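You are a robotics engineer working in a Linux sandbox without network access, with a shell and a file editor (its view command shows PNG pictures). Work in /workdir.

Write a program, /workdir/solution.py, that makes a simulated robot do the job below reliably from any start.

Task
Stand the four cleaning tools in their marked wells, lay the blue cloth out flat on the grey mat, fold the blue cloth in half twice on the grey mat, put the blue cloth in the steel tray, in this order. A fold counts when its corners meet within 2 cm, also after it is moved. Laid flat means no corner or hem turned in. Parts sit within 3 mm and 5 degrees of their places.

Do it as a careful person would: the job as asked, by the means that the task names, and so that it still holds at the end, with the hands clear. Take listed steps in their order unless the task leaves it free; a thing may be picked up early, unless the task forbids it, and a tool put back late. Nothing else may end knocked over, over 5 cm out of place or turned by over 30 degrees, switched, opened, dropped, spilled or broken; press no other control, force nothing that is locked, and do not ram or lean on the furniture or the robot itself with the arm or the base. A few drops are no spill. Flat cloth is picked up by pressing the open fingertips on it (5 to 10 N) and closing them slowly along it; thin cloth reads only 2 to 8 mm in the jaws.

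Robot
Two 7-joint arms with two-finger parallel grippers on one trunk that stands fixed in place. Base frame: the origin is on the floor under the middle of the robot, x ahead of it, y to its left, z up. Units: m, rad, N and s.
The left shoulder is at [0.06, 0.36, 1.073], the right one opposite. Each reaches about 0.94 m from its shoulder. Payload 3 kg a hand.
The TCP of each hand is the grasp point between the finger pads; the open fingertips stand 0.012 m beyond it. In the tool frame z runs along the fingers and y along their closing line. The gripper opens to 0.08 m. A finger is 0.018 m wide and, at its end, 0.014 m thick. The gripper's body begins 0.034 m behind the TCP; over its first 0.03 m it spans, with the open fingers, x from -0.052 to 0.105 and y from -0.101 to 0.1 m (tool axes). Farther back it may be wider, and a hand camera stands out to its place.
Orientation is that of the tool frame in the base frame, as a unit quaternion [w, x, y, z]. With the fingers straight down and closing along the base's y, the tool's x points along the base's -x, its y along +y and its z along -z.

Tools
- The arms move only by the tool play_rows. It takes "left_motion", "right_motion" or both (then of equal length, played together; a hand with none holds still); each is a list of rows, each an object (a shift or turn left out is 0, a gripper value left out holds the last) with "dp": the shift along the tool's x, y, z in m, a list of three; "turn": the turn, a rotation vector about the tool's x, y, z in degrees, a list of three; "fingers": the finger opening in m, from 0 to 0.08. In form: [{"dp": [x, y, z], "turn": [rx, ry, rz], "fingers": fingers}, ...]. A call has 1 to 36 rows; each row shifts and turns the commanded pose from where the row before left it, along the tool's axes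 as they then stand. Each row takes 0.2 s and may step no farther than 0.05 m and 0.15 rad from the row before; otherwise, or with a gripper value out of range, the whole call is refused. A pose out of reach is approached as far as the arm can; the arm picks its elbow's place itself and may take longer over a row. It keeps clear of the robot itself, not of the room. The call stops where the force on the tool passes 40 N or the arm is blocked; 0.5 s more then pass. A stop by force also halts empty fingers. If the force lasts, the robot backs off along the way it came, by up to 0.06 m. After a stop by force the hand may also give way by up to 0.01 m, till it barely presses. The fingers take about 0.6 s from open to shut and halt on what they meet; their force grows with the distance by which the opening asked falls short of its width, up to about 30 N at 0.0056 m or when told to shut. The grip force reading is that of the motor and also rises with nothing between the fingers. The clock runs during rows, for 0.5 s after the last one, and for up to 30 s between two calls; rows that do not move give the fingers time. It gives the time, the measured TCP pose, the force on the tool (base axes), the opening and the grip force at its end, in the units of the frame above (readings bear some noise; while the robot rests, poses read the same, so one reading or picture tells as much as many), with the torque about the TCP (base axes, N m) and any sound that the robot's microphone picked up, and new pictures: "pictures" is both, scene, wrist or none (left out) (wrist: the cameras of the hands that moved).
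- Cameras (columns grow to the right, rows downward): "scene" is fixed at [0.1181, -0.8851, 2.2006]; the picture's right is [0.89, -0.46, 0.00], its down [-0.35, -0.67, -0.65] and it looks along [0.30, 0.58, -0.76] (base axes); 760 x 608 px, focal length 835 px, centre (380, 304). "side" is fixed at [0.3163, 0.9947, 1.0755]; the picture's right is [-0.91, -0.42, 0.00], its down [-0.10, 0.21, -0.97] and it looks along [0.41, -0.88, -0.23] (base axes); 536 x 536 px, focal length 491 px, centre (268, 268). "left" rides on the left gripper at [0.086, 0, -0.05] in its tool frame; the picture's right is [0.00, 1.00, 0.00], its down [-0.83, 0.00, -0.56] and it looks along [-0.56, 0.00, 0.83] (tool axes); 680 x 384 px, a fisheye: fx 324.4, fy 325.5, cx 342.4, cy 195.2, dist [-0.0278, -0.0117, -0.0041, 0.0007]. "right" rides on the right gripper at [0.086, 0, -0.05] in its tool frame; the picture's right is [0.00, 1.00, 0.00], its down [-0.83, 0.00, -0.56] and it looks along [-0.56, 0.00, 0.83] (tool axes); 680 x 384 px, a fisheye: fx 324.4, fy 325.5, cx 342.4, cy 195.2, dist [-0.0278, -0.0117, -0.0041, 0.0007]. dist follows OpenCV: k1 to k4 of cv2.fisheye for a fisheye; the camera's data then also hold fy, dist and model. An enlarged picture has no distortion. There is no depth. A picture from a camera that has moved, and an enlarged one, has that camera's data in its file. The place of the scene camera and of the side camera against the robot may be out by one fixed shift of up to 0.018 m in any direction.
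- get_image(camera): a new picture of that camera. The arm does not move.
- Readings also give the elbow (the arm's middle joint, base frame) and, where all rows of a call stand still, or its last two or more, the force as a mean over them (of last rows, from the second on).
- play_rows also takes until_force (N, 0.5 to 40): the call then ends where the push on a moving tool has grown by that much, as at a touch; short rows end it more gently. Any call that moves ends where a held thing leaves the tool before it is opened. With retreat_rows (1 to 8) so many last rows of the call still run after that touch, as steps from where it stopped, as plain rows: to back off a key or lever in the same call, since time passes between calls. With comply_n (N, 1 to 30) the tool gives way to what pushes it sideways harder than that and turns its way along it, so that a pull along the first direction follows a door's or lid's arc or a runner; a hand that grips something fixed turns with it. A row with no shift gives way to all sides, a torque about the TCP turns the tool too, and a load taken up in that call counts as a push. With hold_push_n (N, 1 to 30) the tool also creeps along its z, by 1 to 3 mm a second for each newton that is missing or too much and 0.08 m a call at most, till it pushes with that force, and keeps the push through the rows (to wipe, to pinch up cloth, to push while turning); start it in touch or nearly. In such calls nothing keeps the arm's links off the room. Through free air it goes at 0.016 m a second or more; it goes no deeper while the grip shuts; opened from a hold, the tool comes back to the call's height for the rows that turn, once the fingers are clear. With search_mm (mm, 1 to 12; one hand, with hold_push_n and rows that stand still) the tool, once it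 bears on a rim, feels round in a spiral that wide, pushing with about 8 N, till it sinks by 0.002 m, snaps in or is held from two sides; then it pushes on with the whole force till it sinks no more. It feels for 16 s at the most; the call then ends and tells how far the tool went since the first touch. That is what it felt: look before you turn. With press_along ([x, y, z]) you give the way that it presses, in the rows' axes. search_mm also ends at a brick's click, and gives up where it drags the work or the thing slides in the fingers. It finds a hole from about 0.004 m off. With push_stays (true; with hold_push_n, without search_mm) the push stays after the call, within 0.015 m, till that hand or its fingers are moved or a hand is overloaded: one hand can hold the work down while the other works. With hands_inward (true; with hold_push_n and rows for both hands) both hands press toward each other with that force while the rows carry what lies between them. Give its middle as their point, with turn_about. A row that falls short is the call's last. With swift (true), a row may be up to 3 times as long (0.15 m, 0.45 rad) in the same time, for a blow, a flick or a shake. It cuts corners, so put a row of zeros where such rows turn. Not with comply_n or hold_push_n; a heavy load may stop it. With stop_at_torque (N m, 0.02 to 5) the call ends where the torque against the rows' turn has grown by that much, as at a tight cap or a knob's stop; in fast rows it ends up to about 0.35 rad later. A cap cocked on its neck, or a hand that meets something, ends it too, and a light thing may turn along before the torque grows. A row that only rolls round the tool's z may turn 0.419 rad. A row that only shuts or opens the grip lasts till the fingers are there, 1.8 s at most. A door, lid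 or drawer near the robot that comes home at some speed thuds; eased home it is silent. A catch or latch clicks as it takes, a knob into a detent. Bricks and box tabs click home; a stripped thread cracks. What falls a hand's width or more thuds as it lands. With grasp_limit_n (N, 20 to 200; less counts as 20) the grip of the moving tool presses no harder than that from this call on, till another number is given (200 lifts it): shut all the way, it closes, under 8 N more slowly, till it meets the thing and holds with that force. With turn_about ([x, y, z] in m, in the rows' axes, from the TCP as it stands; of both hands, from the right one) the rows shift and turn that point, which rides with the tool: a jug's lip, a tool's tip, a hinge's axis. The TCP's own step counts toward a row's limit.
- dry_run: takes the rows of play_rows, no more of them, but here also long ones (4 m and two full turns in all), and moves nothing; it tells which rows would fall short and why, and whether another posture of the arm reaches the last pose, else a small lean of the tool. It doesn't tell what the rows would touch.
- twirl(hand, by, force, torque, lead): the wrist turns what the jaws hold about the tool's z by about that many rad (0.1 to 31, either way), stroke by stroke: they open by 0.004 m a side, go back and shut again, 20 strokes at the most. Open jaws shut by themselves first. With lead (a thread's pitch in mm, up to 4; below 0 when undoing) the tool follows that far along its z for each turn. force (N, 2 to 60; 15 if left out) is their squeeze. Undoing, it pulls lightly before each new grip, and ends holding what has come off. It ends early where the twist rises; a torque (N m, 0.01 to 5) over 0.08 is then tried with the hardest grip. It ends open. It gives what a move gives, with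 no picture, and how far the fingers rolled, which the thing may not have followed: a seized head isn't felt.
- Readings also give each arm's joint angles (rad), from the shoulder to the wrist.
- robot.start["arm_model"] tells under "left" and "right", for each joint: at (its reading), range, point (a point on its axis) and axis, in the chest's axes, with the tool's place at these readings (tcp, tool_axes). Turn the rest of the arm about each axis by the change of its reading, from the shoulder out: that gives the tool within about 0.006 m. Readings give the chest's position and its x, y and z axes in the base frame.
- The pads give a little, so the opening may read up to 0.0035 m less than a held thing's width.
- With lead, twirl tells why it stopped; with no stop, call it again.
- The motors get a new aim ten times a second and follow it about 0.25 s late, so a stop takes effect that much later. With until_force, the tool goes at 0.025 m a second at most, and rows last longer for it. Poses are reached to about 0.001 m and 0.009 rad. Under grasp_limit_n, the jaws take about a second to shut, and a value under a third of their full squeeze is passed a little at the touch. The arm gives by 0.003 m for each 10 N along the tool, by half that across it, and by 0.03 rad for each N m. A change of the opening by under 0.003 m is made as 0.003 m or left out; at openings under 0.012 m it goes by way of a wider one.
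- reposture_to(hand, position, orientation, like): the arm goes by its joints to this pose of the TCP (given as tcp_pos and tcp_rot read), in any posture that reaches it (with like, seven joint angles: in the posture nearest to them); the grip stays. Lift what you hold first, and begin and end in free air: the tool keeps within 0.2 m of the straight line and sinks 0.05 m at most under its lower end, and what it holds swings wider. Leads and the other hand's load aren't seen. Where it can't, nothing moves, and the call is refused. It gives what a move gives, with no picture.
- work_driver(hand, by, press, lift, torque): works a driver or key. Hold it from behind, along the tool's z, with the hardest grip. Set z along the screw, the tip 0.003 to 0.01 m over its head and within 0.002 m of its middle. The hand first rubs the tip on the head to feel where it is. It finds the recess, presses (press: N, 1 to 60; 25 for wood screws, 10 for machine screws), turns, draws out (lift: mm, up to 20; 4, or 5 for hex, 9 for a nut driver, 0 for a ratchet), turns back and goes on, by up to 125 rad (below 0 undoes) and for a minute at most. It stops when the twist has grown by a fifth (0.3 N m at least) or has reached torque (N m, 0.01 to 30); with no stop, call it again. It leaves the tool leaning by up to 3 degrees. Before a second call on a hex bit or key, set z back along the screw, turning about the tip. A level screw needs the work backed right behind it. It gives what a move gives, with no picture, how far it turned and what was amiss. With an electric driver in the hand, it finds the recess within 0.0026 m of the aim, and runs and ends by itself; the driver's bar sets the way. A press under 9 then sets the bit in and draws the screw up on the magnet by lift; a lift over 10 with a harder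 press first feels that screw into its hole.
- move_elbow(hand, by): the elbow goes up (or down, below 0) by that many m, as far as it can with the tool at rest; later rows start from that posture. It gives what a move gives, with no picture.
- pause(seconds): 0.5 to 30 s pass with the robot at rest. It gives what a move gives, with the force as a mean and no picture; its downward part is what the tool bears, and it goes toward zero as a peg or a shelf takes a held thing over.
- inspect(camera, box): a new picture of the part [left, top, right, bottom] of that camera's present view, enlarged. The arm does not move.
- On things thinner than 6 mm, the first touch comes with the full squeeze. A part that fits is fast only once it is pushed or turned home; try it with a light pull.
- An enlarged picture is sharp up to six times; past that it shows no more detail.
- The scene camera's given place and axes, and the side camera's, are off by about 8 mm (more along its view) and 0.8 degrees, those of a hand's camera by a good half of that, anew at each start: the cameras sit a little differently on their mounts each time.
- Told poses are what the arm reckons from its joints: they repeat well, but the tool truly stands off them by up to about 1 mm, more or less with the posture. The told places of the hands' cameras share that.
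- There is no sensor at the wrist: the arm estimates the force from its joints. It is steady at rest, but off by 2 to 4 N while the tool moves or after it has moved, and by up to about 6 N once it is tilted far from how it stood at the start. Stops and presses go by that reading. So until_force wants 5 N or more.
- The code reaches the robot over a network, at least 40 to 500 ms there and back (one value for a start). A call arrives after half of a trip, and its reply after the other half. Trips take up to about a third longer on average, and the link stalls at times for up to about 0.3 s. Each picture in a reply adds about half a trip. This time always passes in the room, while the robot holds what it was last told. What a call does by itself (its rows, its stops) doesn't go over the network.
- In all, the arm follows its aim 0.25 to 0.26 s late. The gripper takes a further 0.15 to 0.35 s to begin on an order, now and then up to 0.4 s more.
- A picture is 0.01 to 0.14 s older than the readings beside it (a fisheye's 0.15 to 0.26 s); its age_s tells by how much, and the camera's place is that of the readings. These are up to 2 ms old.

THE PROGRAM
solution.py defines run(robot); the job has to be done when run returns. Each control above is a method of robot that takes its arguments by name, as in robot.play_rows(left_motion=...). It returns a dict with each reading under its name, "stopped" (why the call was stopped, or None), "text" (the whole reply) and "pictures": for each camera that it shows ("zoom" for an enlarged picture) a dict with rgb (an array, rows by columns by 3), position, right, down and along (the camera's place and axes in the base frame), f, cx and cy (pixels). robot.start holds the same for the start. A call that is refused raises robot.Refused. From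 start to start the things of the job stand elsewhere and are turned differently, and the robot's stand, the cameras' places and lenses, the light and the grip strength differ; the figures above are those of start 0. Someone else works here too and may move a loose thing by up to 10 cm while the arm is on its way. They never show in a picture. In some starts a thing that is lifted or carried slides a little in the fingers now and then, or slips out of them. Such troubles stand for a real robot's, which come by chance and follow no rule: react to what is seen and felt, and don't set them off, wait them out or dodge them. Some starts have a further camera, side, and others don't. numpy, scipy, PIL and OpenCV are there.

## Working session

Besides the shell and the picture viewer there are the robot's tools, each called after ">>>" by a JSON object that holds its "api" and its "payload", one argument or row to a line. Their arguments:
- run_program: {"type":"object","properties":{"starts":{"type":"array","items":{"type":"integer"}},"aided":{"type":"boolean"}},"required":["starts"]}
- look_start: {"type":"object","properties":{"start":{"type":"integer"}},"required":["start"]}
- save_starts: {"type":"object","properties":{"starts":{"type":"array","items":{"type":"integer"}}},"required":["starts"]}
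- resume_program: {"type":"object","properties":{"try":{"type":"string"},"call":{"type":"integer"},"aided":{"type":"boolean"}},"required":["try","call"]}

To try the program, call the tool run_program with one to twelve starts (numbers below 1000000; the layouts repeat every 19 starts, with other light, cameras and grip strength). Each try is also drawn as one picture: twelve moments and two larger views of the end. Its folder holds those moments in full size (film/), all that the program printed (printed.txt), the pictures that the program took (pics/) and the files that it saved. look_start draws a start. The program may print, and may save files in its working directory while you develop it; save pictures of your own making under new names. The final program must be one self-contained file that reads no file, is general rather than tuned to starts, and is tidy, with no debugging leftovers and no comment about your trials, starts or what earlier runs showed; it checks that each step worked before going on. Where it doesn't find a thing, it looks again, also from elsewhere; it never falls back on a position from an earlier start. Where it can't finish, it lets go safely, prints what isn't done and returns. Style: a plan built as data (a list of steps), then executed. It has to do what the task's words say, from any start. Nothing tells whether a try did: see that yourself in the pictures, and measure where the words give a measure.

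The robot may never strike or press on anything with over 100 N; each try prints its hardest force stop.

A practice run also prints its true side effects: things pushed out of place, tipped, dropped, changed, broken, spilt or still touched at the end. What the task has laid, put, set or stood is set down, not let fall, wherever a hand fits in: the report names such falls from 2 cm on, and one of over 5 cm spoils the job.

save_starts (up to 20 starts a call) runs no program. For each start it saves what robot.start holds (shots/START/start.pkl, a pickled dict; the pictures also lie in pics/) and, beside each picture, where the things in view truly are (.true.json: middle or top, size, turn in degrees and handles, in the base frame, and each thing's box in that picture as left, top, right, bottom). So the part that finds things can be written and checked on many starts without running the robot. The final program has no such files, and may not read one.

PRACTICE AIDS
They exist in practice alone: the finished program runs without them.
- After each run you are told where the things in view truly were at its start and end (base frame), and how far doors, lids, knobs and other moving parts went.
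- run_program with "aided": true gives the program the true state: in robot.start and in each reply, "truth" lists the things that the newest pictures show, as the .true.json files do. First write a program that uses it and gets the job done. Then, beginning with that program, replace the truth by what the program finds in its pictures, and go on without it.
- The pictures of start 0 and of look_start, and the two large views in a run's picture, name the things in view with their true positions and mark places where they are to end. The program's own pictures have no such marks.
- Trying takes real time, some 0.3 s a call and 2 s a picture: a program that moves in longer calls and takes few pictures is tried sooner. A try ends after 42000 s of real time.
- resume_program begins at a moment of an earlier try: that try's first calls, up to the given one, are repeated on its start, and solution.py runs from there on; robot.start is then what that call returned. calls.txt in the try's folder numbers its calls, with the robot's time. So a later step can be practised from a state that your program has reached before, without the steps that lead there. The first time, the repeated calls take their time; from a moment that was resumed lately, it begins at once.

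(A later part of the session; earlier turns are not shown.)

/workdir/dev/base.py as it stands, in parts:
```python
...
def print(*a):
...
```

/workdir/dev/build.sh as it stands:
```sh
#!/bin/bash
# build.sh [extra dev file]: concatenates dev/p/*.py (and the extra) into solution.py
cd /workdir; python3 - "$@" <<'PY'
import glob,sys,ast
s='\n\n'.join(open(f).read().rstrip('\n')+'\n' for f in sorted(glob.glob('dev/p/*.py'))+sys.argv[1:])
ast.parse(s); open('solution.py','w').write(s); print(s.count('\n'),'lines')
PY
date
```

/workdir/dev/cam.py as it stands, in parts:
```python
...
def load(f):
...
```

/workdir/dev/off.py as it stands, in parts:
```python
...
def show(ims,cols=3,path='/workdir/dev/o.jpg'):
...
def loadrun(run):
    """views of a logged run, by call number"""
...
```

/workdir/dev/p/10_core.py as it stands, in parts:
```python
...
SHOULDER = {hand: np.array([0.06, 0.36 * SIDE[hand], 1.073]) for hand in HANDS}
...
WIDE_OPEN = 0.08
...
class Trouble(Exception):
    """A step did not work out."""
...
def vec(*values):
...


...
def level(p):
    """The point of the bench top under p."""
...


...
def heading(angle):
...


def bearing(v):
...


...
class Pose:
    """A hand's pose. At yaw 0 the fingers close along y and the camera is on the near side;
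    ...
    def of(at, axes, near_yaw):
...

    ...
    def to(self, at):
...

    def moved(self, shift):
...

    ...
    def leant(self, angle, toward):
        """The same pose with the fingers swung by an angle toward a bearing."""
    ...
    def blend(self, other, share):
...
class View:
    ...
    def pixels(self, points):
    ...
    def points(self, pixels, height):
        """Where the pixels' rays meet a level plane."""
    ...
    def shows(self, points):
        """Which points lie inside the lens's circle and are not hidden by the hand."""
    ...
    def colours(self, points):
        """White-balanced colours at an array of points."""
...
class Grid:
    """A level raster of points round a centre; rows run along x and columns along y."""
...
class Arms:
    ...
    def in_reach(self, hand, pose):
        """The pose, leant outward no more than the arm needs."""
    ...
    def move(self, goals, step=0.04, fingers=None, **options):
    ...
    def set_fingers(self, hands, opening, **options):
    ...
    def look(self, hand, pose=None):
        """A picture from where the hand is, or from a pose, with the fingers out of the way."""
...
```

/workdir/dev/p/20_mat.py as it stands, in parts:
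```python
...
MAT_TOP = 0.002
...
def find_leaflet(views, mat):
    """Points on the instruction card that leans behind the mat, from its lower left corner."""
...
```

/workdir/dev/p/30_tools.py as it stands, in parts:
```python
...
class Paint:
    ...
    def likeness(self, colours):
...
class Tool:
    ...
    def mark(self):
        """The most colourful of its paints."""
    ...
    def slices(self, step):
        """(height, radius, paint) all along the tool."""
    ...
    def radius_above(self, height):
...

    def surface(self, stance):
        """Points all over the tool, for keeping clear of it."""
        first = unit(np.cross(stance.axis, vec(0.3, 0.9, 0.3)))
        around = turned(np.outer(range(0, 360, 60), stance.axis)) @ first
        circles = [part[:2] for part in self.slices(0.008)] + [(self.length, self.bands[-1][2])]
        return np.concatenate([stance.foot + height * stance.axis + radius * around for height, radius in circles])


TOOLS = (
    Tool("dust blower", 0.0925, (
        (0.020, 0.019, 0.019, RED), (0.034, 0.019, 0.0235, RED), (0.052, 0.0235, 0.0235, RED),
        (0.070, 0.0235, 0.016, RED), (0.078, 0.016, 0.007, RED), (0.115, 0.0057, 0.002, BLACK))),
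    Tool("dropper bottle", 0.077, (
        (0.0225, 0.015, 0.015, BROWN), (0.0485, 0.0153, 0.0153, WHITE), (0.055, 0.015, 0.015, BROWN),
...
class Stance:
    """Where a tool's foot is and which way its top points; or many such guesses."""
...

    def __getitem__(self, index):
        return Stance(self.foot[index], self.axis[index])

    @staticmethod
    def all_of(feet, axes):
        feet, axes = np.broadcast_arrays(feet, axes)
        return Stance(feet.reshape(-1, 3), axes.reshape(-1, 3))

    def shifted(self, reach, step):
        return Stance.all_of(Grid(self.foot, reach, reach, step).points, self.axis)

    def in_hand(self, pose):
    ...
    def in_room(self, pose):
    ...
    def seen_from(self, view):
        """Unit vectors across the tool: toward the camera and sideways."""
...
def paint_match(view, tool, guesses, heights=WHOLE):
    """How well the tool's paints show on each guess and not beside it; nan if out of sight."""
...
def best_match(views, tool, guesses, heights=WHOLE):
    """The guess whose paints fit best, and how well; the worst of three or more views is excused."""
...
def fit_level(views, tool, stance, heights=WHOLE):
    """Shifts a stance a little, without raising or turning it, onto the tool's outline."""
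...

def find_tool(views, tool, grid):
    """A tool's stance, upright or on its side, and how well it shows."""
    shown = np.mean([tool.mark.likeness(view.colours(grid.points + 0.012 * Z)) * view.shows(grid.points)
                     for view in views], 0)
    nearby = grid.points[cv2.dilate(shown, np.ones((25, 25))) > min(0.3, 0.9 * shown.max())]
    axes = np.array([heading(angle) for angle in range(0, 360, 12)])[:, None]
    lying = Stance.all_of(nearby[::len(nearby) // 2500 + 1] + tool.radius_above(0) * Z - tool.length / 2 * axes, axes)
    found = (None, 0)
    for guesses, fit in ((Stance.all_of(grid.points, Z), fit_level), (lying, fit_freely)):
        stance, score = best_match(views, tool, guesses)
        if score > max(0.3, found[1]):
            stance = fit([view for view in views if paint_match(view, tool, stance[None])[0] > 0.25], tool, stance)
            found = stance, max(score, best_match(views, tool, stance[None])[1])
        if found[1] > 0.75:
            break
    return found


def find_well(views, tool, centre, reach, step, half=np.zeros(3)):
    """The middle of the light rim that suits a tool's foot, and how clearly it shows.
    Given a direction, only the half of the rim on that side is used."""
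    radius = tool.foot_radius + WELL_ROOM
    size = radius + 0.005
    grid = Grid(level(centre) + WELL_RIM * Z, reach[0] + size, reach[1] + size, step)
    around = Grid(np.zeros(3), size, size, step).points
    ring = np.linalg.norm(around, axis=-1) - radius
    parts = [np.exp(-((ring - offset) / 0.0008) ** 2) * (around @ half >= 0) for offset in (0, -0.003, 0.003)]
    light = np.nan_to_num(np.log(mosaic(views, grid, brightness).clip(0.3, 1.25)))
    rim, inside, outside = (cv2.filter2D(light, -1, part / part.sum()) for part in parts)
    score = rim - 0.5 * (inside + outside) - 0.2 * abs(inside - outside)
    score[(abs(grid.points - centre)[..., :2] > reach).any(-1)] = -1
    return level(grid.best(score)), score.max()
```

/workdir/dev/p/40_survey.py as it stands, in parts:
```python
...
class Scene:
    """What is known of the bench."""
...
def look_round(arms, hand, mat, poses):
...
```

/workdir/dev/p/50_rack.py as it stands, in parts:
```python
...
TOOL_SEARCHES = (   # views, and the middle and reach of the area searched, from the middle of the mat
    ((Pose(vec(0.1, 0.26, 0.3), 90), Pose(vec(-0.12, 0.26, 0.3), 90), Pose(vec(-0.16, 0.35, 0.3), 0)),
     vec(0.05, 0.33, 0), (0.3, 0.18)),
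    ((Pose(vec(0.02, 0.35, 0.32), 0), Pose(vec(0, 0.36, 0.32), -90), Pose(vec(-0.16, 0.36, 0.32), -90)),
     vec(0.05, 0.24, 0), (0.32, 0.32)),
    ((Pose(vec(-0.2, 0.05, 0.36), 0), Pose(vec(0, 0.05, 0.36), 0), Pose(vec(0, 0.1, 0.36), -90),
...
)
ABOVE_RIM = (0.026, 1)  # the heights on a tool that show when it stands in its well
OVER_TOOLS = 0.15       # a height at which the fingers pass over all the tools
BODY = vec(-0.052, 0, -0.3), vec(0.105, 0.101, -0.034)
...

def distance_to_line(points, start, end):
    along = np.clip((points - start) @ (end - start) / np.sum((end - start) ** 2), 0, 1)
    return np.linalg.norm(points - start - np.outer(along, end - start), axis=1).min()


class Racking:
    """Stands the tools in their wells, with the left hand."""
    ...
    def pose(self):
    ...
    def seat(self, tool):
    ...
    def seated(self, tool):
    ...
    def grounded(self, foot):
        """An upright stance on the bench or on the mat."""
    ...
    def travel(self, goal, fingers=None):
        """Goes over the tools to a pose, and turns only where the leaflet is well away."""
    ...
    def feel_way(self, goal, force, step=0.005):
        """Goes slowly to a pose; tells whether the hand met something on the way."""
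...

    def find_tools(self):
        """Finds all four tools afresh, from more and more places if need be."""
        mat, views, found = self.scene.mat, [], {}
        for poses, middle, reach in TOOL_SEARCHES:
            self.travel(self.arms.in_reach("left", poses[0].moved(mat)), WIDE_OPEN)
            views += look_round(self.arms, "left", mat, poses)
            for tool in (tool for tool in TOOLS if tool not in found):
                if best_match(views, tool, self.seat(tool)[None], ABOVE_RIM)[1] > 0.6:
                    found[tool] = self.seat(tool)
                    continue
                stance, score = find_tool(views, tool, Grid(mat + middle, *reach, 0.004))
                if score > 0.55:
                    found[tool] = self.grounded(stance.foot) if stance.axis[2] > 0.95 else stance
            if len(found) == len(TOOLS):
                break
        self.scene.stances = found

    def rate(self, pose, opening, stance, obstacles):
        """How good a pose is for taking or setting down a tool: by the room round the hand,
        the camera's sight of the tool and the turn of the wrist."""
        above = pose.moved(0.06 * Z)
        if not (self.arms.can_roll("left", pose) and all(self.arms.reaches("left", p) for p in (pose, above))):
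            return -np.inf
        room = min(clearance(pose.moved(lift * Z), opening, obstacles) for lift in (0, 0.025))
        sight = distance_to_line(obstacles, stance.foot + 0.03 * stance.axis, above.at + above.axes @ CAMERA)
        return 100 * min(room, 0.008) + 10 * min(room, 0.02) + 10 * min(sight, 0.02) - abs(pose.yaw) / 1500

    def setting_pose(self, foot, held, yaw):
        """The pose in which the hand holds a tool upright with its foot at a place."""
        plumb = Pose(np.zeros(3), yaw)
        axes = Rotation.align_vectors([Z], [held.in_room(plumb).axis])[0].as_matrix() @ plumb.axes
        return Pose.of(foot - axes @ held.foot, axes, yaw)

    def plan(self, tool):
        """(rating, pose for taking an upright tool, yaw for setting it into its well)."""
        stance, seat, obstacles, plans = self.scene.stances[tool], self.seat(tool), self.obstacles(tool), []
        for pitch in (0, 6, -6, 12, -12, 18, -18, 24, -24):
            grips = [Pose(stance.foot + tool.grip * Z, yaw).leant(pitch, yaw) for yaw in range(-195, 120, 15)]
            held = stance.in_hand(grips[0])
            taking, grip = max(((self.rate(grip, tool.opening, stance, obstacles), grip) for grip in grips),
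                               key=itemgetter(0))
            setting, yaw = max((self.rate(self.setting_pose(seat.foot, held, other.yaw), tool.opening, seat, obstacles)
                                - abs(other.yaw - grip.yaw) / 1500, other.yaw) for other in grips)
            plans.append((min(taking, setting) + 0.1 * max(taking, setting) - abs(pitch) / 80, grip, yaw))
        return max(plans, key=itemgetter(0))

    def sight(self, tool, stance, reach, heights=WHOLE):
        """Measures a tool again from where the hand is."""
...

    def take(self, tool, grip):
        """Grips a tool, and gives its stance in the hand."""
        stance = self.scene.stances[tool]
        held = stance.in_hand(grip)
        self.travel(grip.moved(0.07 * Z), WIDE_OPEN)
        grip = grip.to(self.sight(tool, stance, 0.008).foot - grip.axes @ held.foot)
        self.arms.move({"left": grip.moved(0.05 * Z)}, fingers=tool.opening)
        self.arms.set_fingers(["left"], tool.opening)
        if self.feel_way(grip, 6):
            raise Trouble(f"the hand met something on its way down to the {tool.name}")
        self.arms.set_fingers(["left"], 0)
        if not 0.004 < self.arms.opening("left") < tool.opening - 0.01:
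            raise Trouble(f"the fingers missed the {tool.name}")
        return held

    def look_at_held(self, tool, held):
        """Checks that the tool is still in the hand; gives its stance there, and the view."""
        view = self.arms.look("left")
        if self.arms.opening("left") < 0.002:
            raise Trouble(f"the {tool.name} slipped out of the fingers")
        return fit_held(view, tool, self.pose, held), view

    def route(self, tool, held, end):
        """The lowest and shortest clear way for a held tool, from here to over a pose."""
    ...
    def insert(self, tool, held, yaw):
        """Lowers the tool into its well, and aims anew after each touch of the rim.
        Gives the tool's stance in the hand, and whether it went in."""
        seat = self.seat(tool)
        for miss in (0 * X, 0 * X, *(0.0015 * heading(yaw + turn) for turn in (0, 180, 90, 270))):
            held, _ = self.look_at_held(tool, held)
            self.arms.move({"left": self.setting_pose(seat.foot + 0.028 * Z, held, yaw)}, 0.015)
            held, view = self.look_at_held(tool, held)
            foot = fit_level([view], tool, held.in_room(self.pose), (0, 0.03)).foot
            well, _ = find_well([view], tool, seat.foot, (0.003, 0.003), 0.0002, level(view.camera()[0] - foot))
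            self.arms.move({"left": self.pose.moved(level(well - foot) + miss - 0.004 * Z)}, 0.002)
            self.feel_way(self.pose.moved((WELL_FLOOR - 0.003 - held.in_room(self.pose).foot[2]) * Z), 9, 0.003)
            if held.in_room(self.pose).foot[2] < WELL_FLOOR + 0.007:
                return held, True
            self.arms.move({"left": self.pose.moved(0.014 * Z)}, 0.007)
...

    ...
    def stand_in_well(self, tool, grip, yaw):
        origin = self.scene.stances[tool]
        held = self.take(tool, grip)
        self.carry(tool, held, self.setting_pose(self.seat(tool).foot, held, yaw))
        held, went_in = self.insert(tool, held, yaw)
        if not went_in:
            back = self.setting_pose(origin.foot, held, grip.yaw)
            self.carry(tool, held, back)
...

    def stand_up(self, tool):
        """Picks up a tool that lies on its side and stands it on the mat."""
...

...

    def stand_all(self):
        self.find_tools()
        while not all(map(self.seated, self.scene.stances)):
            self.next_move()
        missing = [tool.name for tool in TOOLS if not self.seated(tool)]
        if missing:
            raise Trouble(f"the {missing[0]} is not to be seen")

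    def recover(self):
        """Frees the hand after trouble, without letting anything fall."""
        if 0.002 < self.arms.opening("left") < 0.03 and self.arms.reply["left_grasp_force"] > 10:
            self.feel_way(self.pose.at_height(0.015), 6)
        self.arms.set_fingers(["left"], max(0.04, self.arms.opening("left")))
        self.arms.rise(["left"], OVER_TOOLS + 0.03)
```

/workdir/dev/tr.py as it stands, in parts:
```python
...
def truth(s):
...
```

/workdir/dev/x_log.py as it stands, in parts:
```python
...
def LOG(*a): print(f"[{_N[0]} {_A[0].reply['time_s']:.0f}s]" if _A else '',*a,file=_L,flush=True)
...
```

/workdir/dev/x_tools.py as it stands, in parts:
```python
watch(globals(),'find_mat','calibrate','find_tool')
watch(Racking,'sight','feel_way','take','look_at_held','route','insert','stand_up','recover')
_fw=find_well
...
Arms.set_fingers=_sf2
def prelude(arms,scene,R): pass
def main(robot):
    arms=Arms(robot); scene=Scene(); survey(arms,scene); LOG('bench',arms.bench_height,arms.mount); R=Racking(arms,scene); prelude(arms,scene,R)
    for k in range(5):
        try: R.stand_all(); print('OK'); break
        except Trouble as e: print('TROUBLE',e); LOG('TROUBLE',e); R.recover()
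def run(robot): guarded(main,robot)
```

View /workdir/runs/032_start7/film.png

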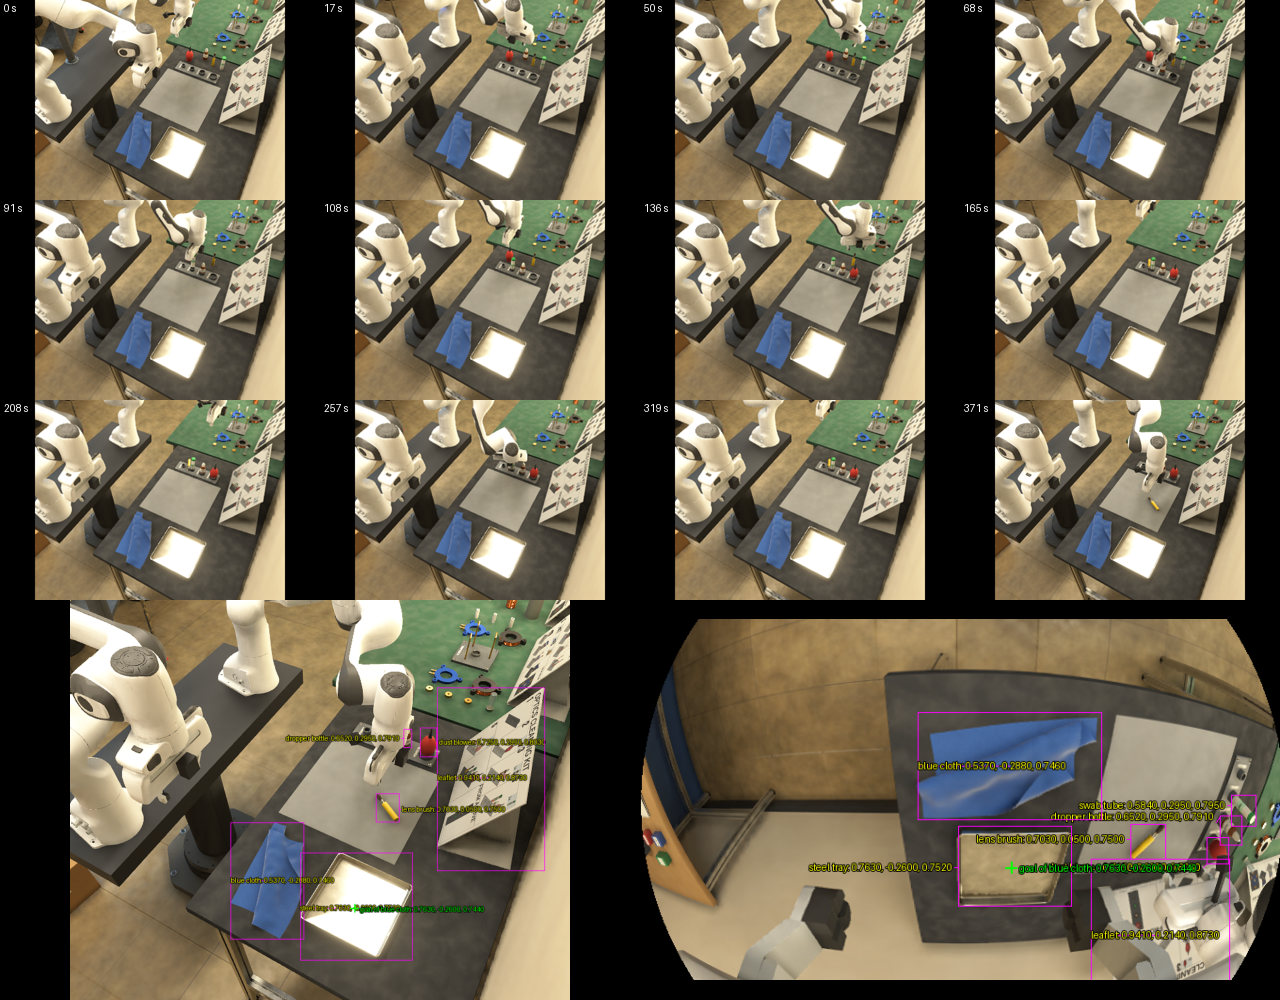

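```bash
cd /workdir; cat > dev/t1.py <<'E'
exec(open('/workdir/dev/off.py').read())
V=loadrun('032_start7'); print(list(V))
ims=[]
for n in (85,87,89,98,170,178):
    v=V[n]; c=vec(.57,.32,.02) if n!=178 else vec(.667,.072,.05)
    u,w=v.pixels(c).astype(int); 
    im=np.pad(v.rgb,((100,100),(100,100),(0,0)))[w+100-70:w+100+70,u+100-100:u+100+100]
    ims.append(cv2.resize(im,None,fx=2.2,fy=2.2,interpolation=cv2.INTER_CUBIC))
    if n<90:
        for t,wl in zip(TOOLS[:3],[(.7252,.2959),(.6512,.2964),(.5832,.2964)]): print(n,t.name,paint_match(v,t,Stance(vec(*wl,.006),Z)[None],ABOVE_RIM))
show(ims)
E
python3 dev/t1.py
```

```text
[4, 6, 8, 10, 12, 14, 17, 19, 21, 23, 30, 32, 38, 40, 47, 49, 55, 57, 64, 66, 72, 74, 85, 87, 89, 92, 94, 96, 98, 104, 106, 108, 111, 113, 115, 118, 120, 122, 124, 126, 128, 136, 138, 140, 143, 145, 147, 149, 157, 159, 161, 164, 166, 168, 170, 178, 184]
85 dust blower [0.3331]
85 dropper bottle [0.4625]
85 swab tube [0.7176]
87 dust blower [0.9215]
87 dropper bottle [0.67]
87 swab tube [0.6709]
89 dust blower [nan]
89 dropper bottle [nan]
89 swab tube [0.8596]
```

View /workdir/dev/o.jpg

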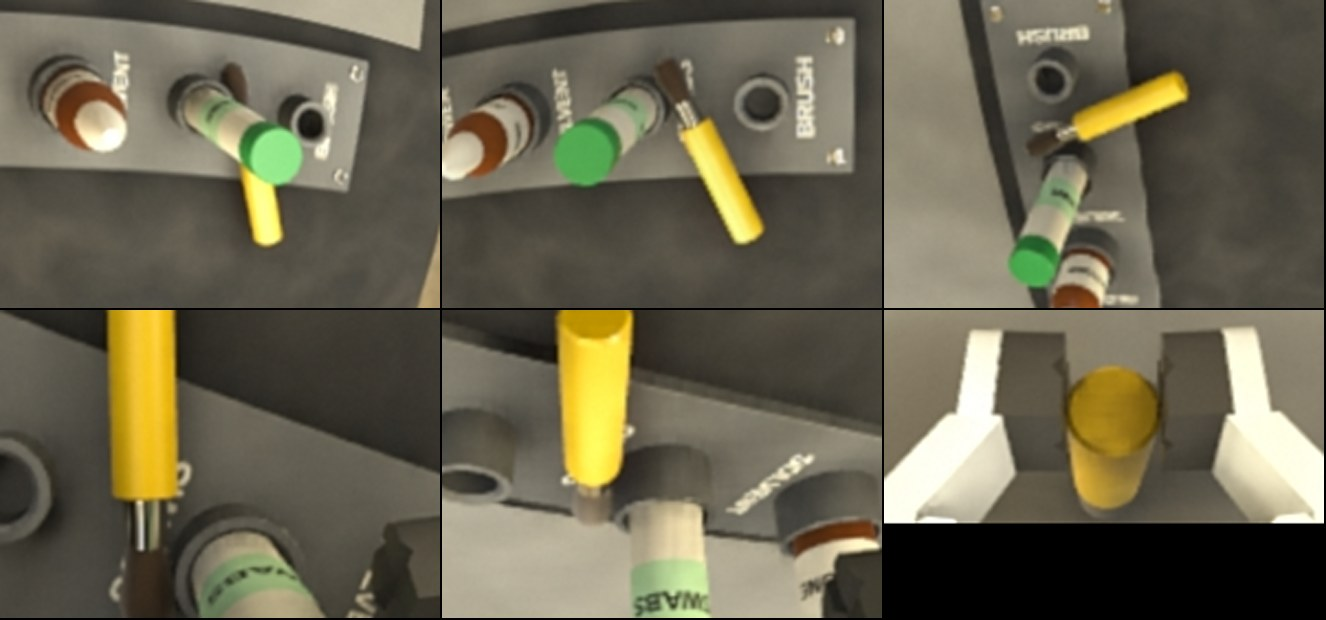

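```bash
cd /workdir; cat > dev/t1.py <<'E'
exec(open('/workdir/dev/off.py').read())
for s in (0,1,2,3,4,5,6,7,8,9,10,12):
    V=loadrun(f'032_start{s}'); out=[]
    for n in (17,19,21):
        v=V[n]; c=np.array(v.truth['lens brush']['centre']); st=Stance(level(c),Z)
        st=fit_level([V[k] for k in (17,19,21)],TOOLS[3],st)
        f,sd=st.seen_from(v)
        P=np.array([st.foot+h*Z+0.004*f+k*sd for h in (.083,.088,.093) for k in (-.002,0,.002)])
        if v.shows(P).all():
            col=np.median(v.colours(P),0); b=np.median(v.colours(P+0.016*sd),0); out.append(f'{(col/col.sum()).round(2)} {col.mean():.2f} bg{(b/b.sum()).round(2)} {b.mean():.2f}')
    print(s,' | '.join(out[:2]))
E
python3 dev/t1.py; cat runs/032_start7/calls.txt | sed -n 78,84p | cut -c1-200; python3 -c "
import pickle;s=pickle.load(open('shots/0/start.pkl','rb'));import pprint;pprint.pprint(s['arm_model']['left'],width=200,compact=True)"
```

```text
0 [0.37 0.34 0.29] 0.41 bg[0.34 0.33 0.33] 0.50 | [0.37 0.33 0.3 ] 0.38 bg[0.34 0.33 0.33] 0.48
1 [0.36 0.34 0.3 ] 0.41 bg[0.34 0.33 0.33] 0.35 | [0.37 0.33 0.3 ] 0.38 bg[0.32 0.38 0.3 ] 0.68
2 [0.38 0.33 0.29] 0.34 bg[0.32 0.37 0.31] 0.24 | [0.37 0.33 0.3 ] 0.40 bg[0.33 0.33 0.33] 0.56
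3 [0.39 0.34 0.27] 0.34 bg[0.33 0.33 0.34] 0.46 | [0.37 0.33 0.3 ] 0.34 bg[0.33 0.33 0.34] 0.44
4 [0.38 0.34 0.28] 0.35 bg[0.31 0.37 0.31] 0.21 | [0.37 0.33 0.3 ] 0.39 bg[0.34 0.33 0.33] 0.50
5 [0.38 0.34 0.28] 0.41 bg[0.34 0.33 0.33] 0.60 | [0.36 0.33 0.3 ] 0.45 bg[0.33 0.33 0.34] 0.49
6 [0.38 0.33 0.29] 0.34 bg[0.33 0.33 0.33] 0.50 | [0.37 0.33 0.31] 0.42 bg[0.34 0.33 0.33] 0.46
7 [0.37 0.33 0.29] 0.37 bg[0.33 0.33 0.34] 0.48 | [0.37 0.33 0.3 ] 0.34 bg[0.33 0.33 0.33] 0.44
8 [0.37 0.33 0.29] 0.41 bg[0.33 0.34 0.33] 0.46 | [0.36 0.33 0.31] 0.41 bg[0.33 0.33 0.33] 0.51
9 [0.38 0.34 0.28] 0.41 bg[0.64 0.21 0.15] 0.35 | [0.36 0.33 0.3 ] 0.47 bg[0.34 0.33 0.33] 0.48
10 [0.37 0.34 0.29] 0.39 bg[0.33 0.33 0.34] 0.55 | [0.36 0.33 0.31] 0.37 bg[0.34 0.34 0.32] 0.43
12 [0.38 0.34 0.28] 0.35 bg[0.34 0.33 0.33] 0.58 | [0.37 0.33 0.3 ] 0.37 bg[0.34 0.33 0.33] 0.52
78 143.8 s play_rows
79 145.2 s play_rows
80 148.6 s play_rows
81 149.9 s play_rows
82 151.3 s play_rows
83 156.0 s play_rows
84 156.9 s play_rows
{'at': [0.00227, -0.27838, -0.02217, 2.32687, -0.00663, 1.09293, -0.01606],
 'axis': [[0.0, 0.0, -1.0], [0.0023, 1.0, 0.0], [0.2748, -0.0006, -0.9615], [-0.0191, 0.9998, -0.0061], [-0.8879, -0.0142, 0.4598], [-0.0161, 0.9999, -0.0002], [-0.0001, 0.0002, 1.0]],
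 'point': [[0.06, 0.36, 0.0], [0.06, 0.36, 0.0], [-0.0268, 0.3602, 0.3038], [0.0525, 0.3619, 0.3265], [0.4313, 0.3685, 0.2232], [0.4313, 0.3685, 0.2232], [0.5193, 0.3699, 0.1162]],
 'range': [[-2.86234, 2.86234], [-1.72788, 1.72788], [-2.86234, 2.86234], [0.10472, 3.03687], [-2.86234, 2.86234], [-0.57596, 3.12414], [-3.64774, 2.07694]],
 'slides': [False, False, False, False, False, False, False],
 'tcp': [0.5194, 0.3698, 0.0162],
 'tool_axes': [[-1.0, -0.0001, -0.0001], [-0.0001, 1.0, -0.0002], [0.0001, -0.0002, -1.0]]}
```

```bash
cd /workdir; python3 - <<'E'
import re
p='dev/p/30_tools.py'; s=open(p).read()
a=s.index('def find_tool('); b=s.index('def find_well(')
s=s[:a]+'''def right_way_round(views, tool, stance):
    """Where the paints look the same from both ends, the bare part tells which is the top."""
    bare = [height for height, _, paint in tool.slices(0.004) if not paint]

    def contrast(guess):
        middles = guess.foot + np.outer(bare, guess.axis)
        changes = []
        for view in views:
            colours = [view.colours(middles + k * 0.011 * guess.seen_from(view)[1]) for k in (-1, 0, 1)]
            changes += [np.linalg.norm(np.diff(colours, axis=0), axis=-1).min(0)[view.shows(middles)]]
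        return np.mean(np.concatenate([[0], *changes]).clip(0, 0.4))

    return max(stance, Stance(stance.foot + bare[0] * stance.axis, -stance.axis), key=contrast) if bare else stance


def fallen_guesses(views, tool, grid):
    """Sets of stances near where the tool's colour shows: first lying, then propped up."""
    shown = np.mean([tool.mark.likeness(view.colours(grid.points + 0.012 * Z)) * view.shows(grid.points)
                     for view in views], 0)
    nearby = grid.points[cv2.dilate(shown, np.ones((25, 25))) > min(0.3, 0.9 * shown.max())]
    for slope in np.radians([0, 20, -20, 45, 68]):
        axes = np.array([np.cos(slope) * heading(angle) + np.sin(slope) * Z for angle in range(0, 360, 12)])
        height = tool.radius_above(0) * np.cos(slope) + tool.length / 2 * abs(np.sin(slope))
        middles = nearby[::len(nearby) // 2000 + 1, None] + height * Z
        yield Stance.all_of(middles - tool.length / 2 * axes, axes)


def find_tool(views, tool, grid):
    """A tool's stance, upright or fallen, and how well it shows."""
    found = (None, 0)
    for tries, guesses in enumerate(itertools.chain([Stance.all_of(grid.points, Z)],
                                                    fallen_guesses(views, tool, grid))):
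        stance, score = best_match(views, tool, guesses)
        if score > max(0.3, found[1] - 0.1):
            clear = [view for view in views if paint_match(view, tool, stance[None])[0] > 0.25]
            stance = (fit_freely if tries else fit_level)(clear, tool, stance)
            score = max(score, best_match(views, tool, stance[None])[1])
            if score > found[1] + 0.03:
                found = stance if stance.axis[2] > 0.5 else right_way_round(clear, tool, stance), score
        if found[1] > 0.75:
            break
    return found


'''+s[b:]
s=s.replace('''    def __getitem__(self, index):
        return Stance(self.foot[index], self.axis[index])
''','''    def __getitem__(self, index):
        return Stance(self.foot[index], self.axis[index])

    @property
    def upright(self):
        return self.axis[2] > 0.97

    def at(self, height):
        return self.foot + height * self.axis
''')
open(p,'w').write(s)

p='dev/p/50_rack.py'; s=open(p).read()
s=s.replace('''def distance_to_line(''','''def lowest(pose):
    """The height of the lowest corner of the hand's body."""
    return min((pose.at + pose.axes @ vec(end[0], 0, BODY[1][2]))[2] for end in BODY)


def setting_pose(goal, held, yaw):
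    """The pose in which the hand gives a held tool a stance."""
    plumb = Pose(np.zeros(3), yaw)
    axes = Rotation.align_vectors([goal.axis], [held.in_room(plumb).axis])[0].as_matrix() @ plumb.axes
    return Pose.of(goal.foot - axes @ held.foot, axes, yaw)


def distance_to_line(''')
a=s.index('    def find_tools('); b=s.index('    def rate(')
s=s[:a]+'''    def note(self, tool, views, grid):
        """Looks for a tool in some views; tells whether it was found."""
        in_well = best_match(views, tool, self.seat(tool)[None], ABOVE_RIM)[1]
        stance, score = find_tool(views, tool, grid) if in_well < 0.7 else (None, 0)
        if in_well > max(0.45, score):
            self.scene.stances[tool] = self.seat(tool)
        elif score > 0.55:
            self.scene.stances[tool] = self.grounded(stance.foot) if stance.upright else stance
        else:
            self.scene.stances.pop(tool, None)
        return tool in self.scene.stances

    def find_tools(self):
        """Finds the tools that are not in their wells yet, from more and more places if need be."""
        mat, views = self.scene.mat, []
        missing = [tool for tool in TOOLS if not self.seated(tool)]
        for poses, middle, reach in TOOL_SEARCHES:
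            if missing:
                self.travel(self.arms.in_reach("left", poses[0].moved(mat)), WIDE_OPEN)
                views += look_round(self.arms, "left", mat, poses)
                missing = [tool for tool in missing if not self.note(tool, views, Grid(mat + middle, *reach, 0.004))]

    def inspect(self, tool):
        """Measures a fallen tool from close above it."""
        middle = level(self.scene.stances[tool].at(tool.length / 2))
        self.travel(self.arms.in_reach("left", CLOSE_VIEWS[0].moved(middle)), WIDE_OPEN)
        if not self.note(tool, look_round(self.arms, "left", middle, CLOSE_VIEWS), Grid(middle, 0.09, 0.09, 0.003)):
            raise Trouble(f"the {tool.name} is not where it should be")

'''+s[b:]
s=s.replace('''ABOVE_RIM = (0.026''','''CLOSE_VIEWS = (Pose(vec(0, -0.07, 0.19), 0), Pose(vec(0.04, 0, 0.21), 0), Pose(vec(0, 0.07, 0.19), 0))
ABOVE_RIM = (0.026''')
s=s.replace("for lift in (0, 0.025))","for lift in (0, 0.025, 0.06))")
a=s.index('    def setting_pose(self'); b=s.index('    def plan(')
s=s[:a]+s[b:]
s=s.replace("self.setting_pose(seat.foot, held, other.yaw)","setting_pose(seat, held, other.yaw)")
s=s.replace("self.setting_pose(seat.foot + 0.028 * Z, held, yaw)","setting_pose(seat, held, yaw).moved(0.028 * Z)")
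s=s.replace("self.setting_pose(self.seat(tool).foot, held, yaw)","setting_pose(self.seat(tool), held, yaw)")
s=s.replace("self.setting_pose(origin.foot, held, grip.yaw)","setting_pose(origin, held, grip.yaw)")
a=s.index('    def take('); b=s.index('    def look_at_held(')
s=s[:a]+'''    def take(self, tool, grip, opening, hover):
        """Grips a tool, feeling the way down from a height, and gives its stance in the hand."""
        stance = self.scene.stances[tool]
        held = stance.in_hand(grip)
        self.travel(grip.moved((hover + 0.02) * Z), WIDE_OPEN)
        grip = grip.to(self.sight(tool, stance, 0.008).foot - grip.axes @ held.foot)
        self.arms.move({"left": grip.moved(hover * Z)}, fingers=opening)
        self.arms.set_fingers(["left"], opening)
        if self.feel_way(grip, 6) and self.pose.at[2] > min(grip.at[2] + 0.01, 0.03):
            raise Trouble(f"the hand met something on its way down to the {tool.name}")
        self.arms.set_fingers(["left"], 0)
        if not 0.004 < self.arms.opening("left") < opening - 0.008:
            raise Trouble(f"the fingers missed the {tool.name}")
        return held

'''+s[b:]
s=s.replace("held = self.take(tool, grip)\n        self.carry","held = self.take(tool, grip, tool.opening, 0.05)\n        self.carry")
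a=s.index('    def stand_up('); b=s.index('    def stand_all(')
s=s[:a]+'''    def rescues(self, tool):
        """Ways to take a fallen tool to the mat, as (rating, grip, opening, pose for letting go).
        It is stood up where the grip allows that, and else laid down to be gripped anew."""
        stance, obstacles = self.scene.stances[tool], self.obstacles(tool)
        spot = max((self.scene.mat + vec(-0.09, y, MAT_TOP) for y in (0.02, -0.07, 0.08)),
                   key=lambda spot: min(0.15, distance_to_line(obstacles, spot, spot + 0.01 * X)))
        across = bearing(spot - SHOULDER["left"]) - 90
        for height, turn, pitch in itertools.product((tool.grip, 0.045, 0.03, 0.012), range(-360, 361, 180),
                                                     (0, 17, -14, -28, -42)):
            at, yaw = stance.at(height), bearing(stance.axis) + turn
            grip = Pose(level(at) + max(at[2], 0.018) * Z, yaw).leant(pitch, yaw)
            opening = 2 * tool.radius_near(height) + 0.016
            held = stance.in_hand(grip)
            lying = -np.sign(held.axis[0]) * heading(across)
            rating = min(self.rate(grip, opening, stance, obstacles), 0.8) - abs(height - 0.035) - abs(pitch) / 900
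            for goal, bonus in ((Stance(spot, Z), 0.3), (Stance(spot + tool.radius_above(0) * Z - height * lying, lying), 0)):
                end = setting_pose(goal, held, across)
                if min(lowest(grip), lowest(end)) > 0.006 and np.linalg.norm(end.tilt) < 55:
                    yield rating + bonus, grip, opening, end

    def rescue(self, tool):
        self.inspect(tool)
        if self.scene.stances[tool].upright:
            return
        rating, grip, opening, end = max(self.rescues(tool), key=itemgetter(0), default=(-np.inf,) * 4)
        if rating < -2:
            raise Trouble(f"there is no room to take the fallen {tool.name}")
        held = self.take(tool, grip, opening, 0.11)
        self.arms.move({"left": self.pose.moved(0.06 * Z)}, 0.015)
        self.travel(end.moved(0.025 * Z))
        self.feel_way(end.moved(-0.01 * Z), 6, 0.003)
        stance = held.in_room(self.pose)
        self.scene.stances[tool] = self.grounded(stance.foot) if stance.upright else stance
        self.arms.move({"left": self.pose.moved(0.001 * Z)})
        self.arms.set_fingers(["left"], min(WIDE_OPEN, opening + 0.02))
        self.arms.move({"left": self.pose.moved(-0.05 * self.pose.axes[:, 2])}, 0.015)

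    def next_move(self):
        waiting = [tool for tool in self.scene.stances if not self.seated(tool)]
        fallen = [tool for tool in waiting if not self.scene.stances[tool].upright]
        plans = [(tool, *self.plan(tool)) for tool in waiting if tool not in fallen]
        tool, rating, grip, yaw = max(plans, key=lambda plan: min(plan[1], 1.1) - plan[0].length,
                                      default=(None, -1, None, None))
        if fallen and (rating < 0 or max((way[0] for way in self.rescues(fallen[0])), default=0) > 0.3):
            self.rescue(fallen[0])
        elif rating < 0:
            raise Trouble(f"there is no room to take the {tool.name}")
        else:
            self.stand_in_well(tool, grip, yaw)

'''+s[b:]
s=s.replace("max(0.04, self.arms.opening(\"left\")))","np.clip(self.arms.opening(\"left\") + 0.016, 0.04, WIDE_OPEN))")
s=s.replace('''if 0.002 < self.arms.opening("left") < 0.03 and self.arms.reply["left_grasp_force"] > 10:''','''if self.arms.opening("left") > 0.003 and self.arms.reply["left_grasp_force"] > 10:''')
s=s.replace('''        while not all(map(self.seated, self.scene.stances)):
            self.next_move()
''','''        for _ in range(3 * len(TOOLS)):
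            if not all(map(self.seated, self.scene.stances)):
                self.next_move()
''').replace('''raise Trouble(f"the {missing[0]} is not to be seen")''','''raise Trouble(f"the {missing[0]} is not in its well")''')
open(p,'w').write(s)
p='dev/p/30_tools.py'; s=open(p).read()
s=s.replace('''    def surface(self, stance):''','''    def radius_near(self, height):
        return max(radius for at, radius, _ in self.slices(0.002) if abs(at - height) < 0.016)

    def surface(self, stance):''')
open(p,'w').write(s)

p='dev/x_tools.py'; s=open(p).read()
s=s.replace("'stand_up'","'rescue'").replace("range(5)","range(12)")
s=s.replace("def prelude(arms,scene,R): pass",'''def prelude(arms,scene,R):
    rng=np.random.default_rng(int(scene.mat[0]*1e5)); dropped=set(); old=Racking.carry
    def carry(s,tool,held,end):
        if tool in dropped: return old(s,tool,held,end)
        dropped.add(tool)
        start,via,goal=s.route(tool,held,end); arms.move({'left':start},0.015)
        sh=rng.uniform(0.2,1.9); p=start.blend(via,sh) if sh<1 else via.blend(goal,sh-1)
        if sh>1: arms.move({'left':via},0.02)
        p=p.leant(rng.uniform(10,16),rng.uniform(0,360)); arms.move({'left':p},0.02)
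        arms.set_fingers(['left'],0.05); LOG('TEST DROP',tool.name,sh); raise Trouble('test drop')
    Racking.carry=carry''')
open(p,'w').write(s)
E
cat > dev/t1.py <<'E'
exec(open('/workdir/dev/off.py').read())
import time
V=loadrun('032_start7'); a=V[85].arms; sc=Scene(vec(.6172,.0664,0)); sc.leaflet=find_leaflet([V[n] for n in (6,8,10,12,14)],sc.mat)
sc.wells=dict(zip(TOOLS,[vec(.7252,.2959,0),vec(.6512,.2964,0),vec(.5832,.2964,0),vec(.5212,.2964,0)])); R=Racking(a,sc)
for ns in ((85,87,89),(104,106,108),(157,159,161)):
  for t in TOOLS:
    t0=time.time(); print(R.note(t,[V[n] for n in ns],Grid(sc.mat+vec(.05,.33,0),.3,.18,.004)),sc.stances.get(t),round(time.time()-t0,1))
for r in sorted(R.rescues(TOOLS[3]),key=itemgetter(0))[-3:]: print(r)
E
python3 dev/t1.py
```

```text
True Stance(foot=array([0.7252, 0.2959, 0.006 ]), axis=array([0., 0., 1.])) 10.4
True Stance(foot=array([0.6448, 0.3   , 0.0357]), axis=array([ 0.8732, -0.4522, -0.1819])) 8.2
True Stance(foot=array([0.5832, 0.2964, 0.006 ]), axis=array([0., 0., 1.])) 0.0
True Stance(foot=array([0.5312, 0.3672, 0.0055]), axis=array([ 0.3549, -0.926 ,  0.1286])) 4.2
True Stance(foot=array([0.7342, 0.2972, 0.    ]), axis=array([0., 0., 1.])) 9.6
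True Stance(foot=array([0.6414, 0.3026, 0.0413]), axis=array([ 0.8696, -0.4619, -0.1746])) 9.9
True Stance(foot=array([0.5832, 0.2964, 0.006 ]), axis=array([0., 0., 1.])) 0.0
True Stance(foot=array([0.5311, 0.3664, 0.0087]), axis=array([ 0.3699, -0.9258,  0.0779])) 4.6
True Stance(foot=array([0.7252, 0.2959, 0.006 ]), axis=array([0., 0., 1.])) 9.3
True Stance(foot=array([0.6419, 0.3047, 0.0424]), axis=array([ 0.8388, -0.4657, -0.2821])) 8.0
True Stance(foot=array([0.5832, 0.2964, 0.006 ]), axis=array([0., 0., 1.])) 0.0
True Stance(foot=array([ 0.5323,  0.3459, -0.0023]), axis=array([-0.1869, -0.3393,  0.9219])) 4.4
(np.float64(-0.07054351311632184), Pose(at=array([0.5187, 0.3213, 0.0646]), yaw=61.153145428076456, tilt=array([14.8905, -8.202 ,  0.    ])), np.float64(0.032), Pose(at=array([0.5272, 0.0864, 0.0745]), yaw=-120.35394105496118, tilt=array([ 4.9989, -2.9275,  0.    ])))
(np.float64(0.15853366898465407), Pose(at=array([0.5187, 0.3213, 0.0646]), yaw=-118.84685457192354, tilt=array([ 24.5255, -13.5092,   0.    ])), np.float64(0.032), Pose(at=array([0.5272, 0.0864, 0.0745]), yaw=-120.35394105496133, tilt=array([ 4.4932, -2.6313,  0.    ])))
(np.float64(0.706158084616181), Pose(at=array([0.5187, 0.3213, 0.0646]), yaw=-118.84685457192354, tilt=array([ 36.7883, -20.2637,   0.    ])), np.float64(0.032), Pose(at=array([0.5272, 0.0864, 0.0745]), yaw=-120.35394105495774, tilt=array([16.5741, -9.706 ,  0.    ])))
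```

```bash
cd /workdir; python3 - <<'E'
p='dev/p/30_tools.py'; s=open(p).read()
s=s.replace("if score > found[1] + 0.03:","if score > found[1] + 0.03 * tries:")
open(p,'w').write(s)
p='dev/p/50_rack.py'; s=open(p).read()
a=s.index('    def note('); b=s.index('    def find_tools(')
s=s[:a]+'''    def note(self, tool, views, grid):
        """Looks for a tool in some views; tells whether it was found."""
        seat = self.seat(tool)
        if best_match(views, tool, seat[None], ABOVE_RIM)[1] > 0.35:
            self.travel(Pose(seat.at(0.16), 80), WIDE_OPEN)
            if best_match([self.arms.look("left")], tool, seat.shifted(0.002, 0.001), ABOVE_RIM)[1] > 0.55:
                self.scene.stances[tool] = seat
                return True
        stance, score = find_tool(views, tool, grid)
        self.scene.stances.pop(tool, None)
        if score > 0.55:
            self.scene.stances[tool] = self.grounded(stance.foot) if stance.upright else stance
        return score > 0.55

'''+s[b:]
s=s.replace('''CLOSE_VIEWS = (Pose(vec(0, -0.07, 0.19), 0), Pose(vec(0.04, 0, 0.21), 0), Pose(vec(0, 0.07, 0.19), 0))''',
'''CLOSE_VIEWS = (Pose(vec(0, 0.02, 0.19), -90), Pose(vec(0, 0, 0.19), 0), Pose(vec(0, -0.02, 0.19), 80))''')
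s=s.replace('''        self.travel(self.arms.in_reach("left", CLOSE_VIEWS[0].moved(middle)), WIDE_OPEN)
        if not self.note(tool, look_round(self.arms, "left", middle, CLOSE_VIEWS), Grid(middle, 0.09, 0.09, 0.003)):''','''        over = middle + min(0, self.scene.mat[0] + 0.1 - middle[0]) * X
        self.travel(self.arms.in_reach("left", CLOSE_VIEWS[0].moved(over)), WIDE_OPEN)
        if not self.note(tool, look_round(self.arms, "left", over, CLOSE_VIEWS), Grid(middle, 0.09, 0.09, 0.003)):''')
open(p,'w').write(s)
E
dev/build.sh dev/x_log.py dev/x_tools.py
```

```text
1113 lines
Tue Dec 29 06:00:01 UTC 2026
```

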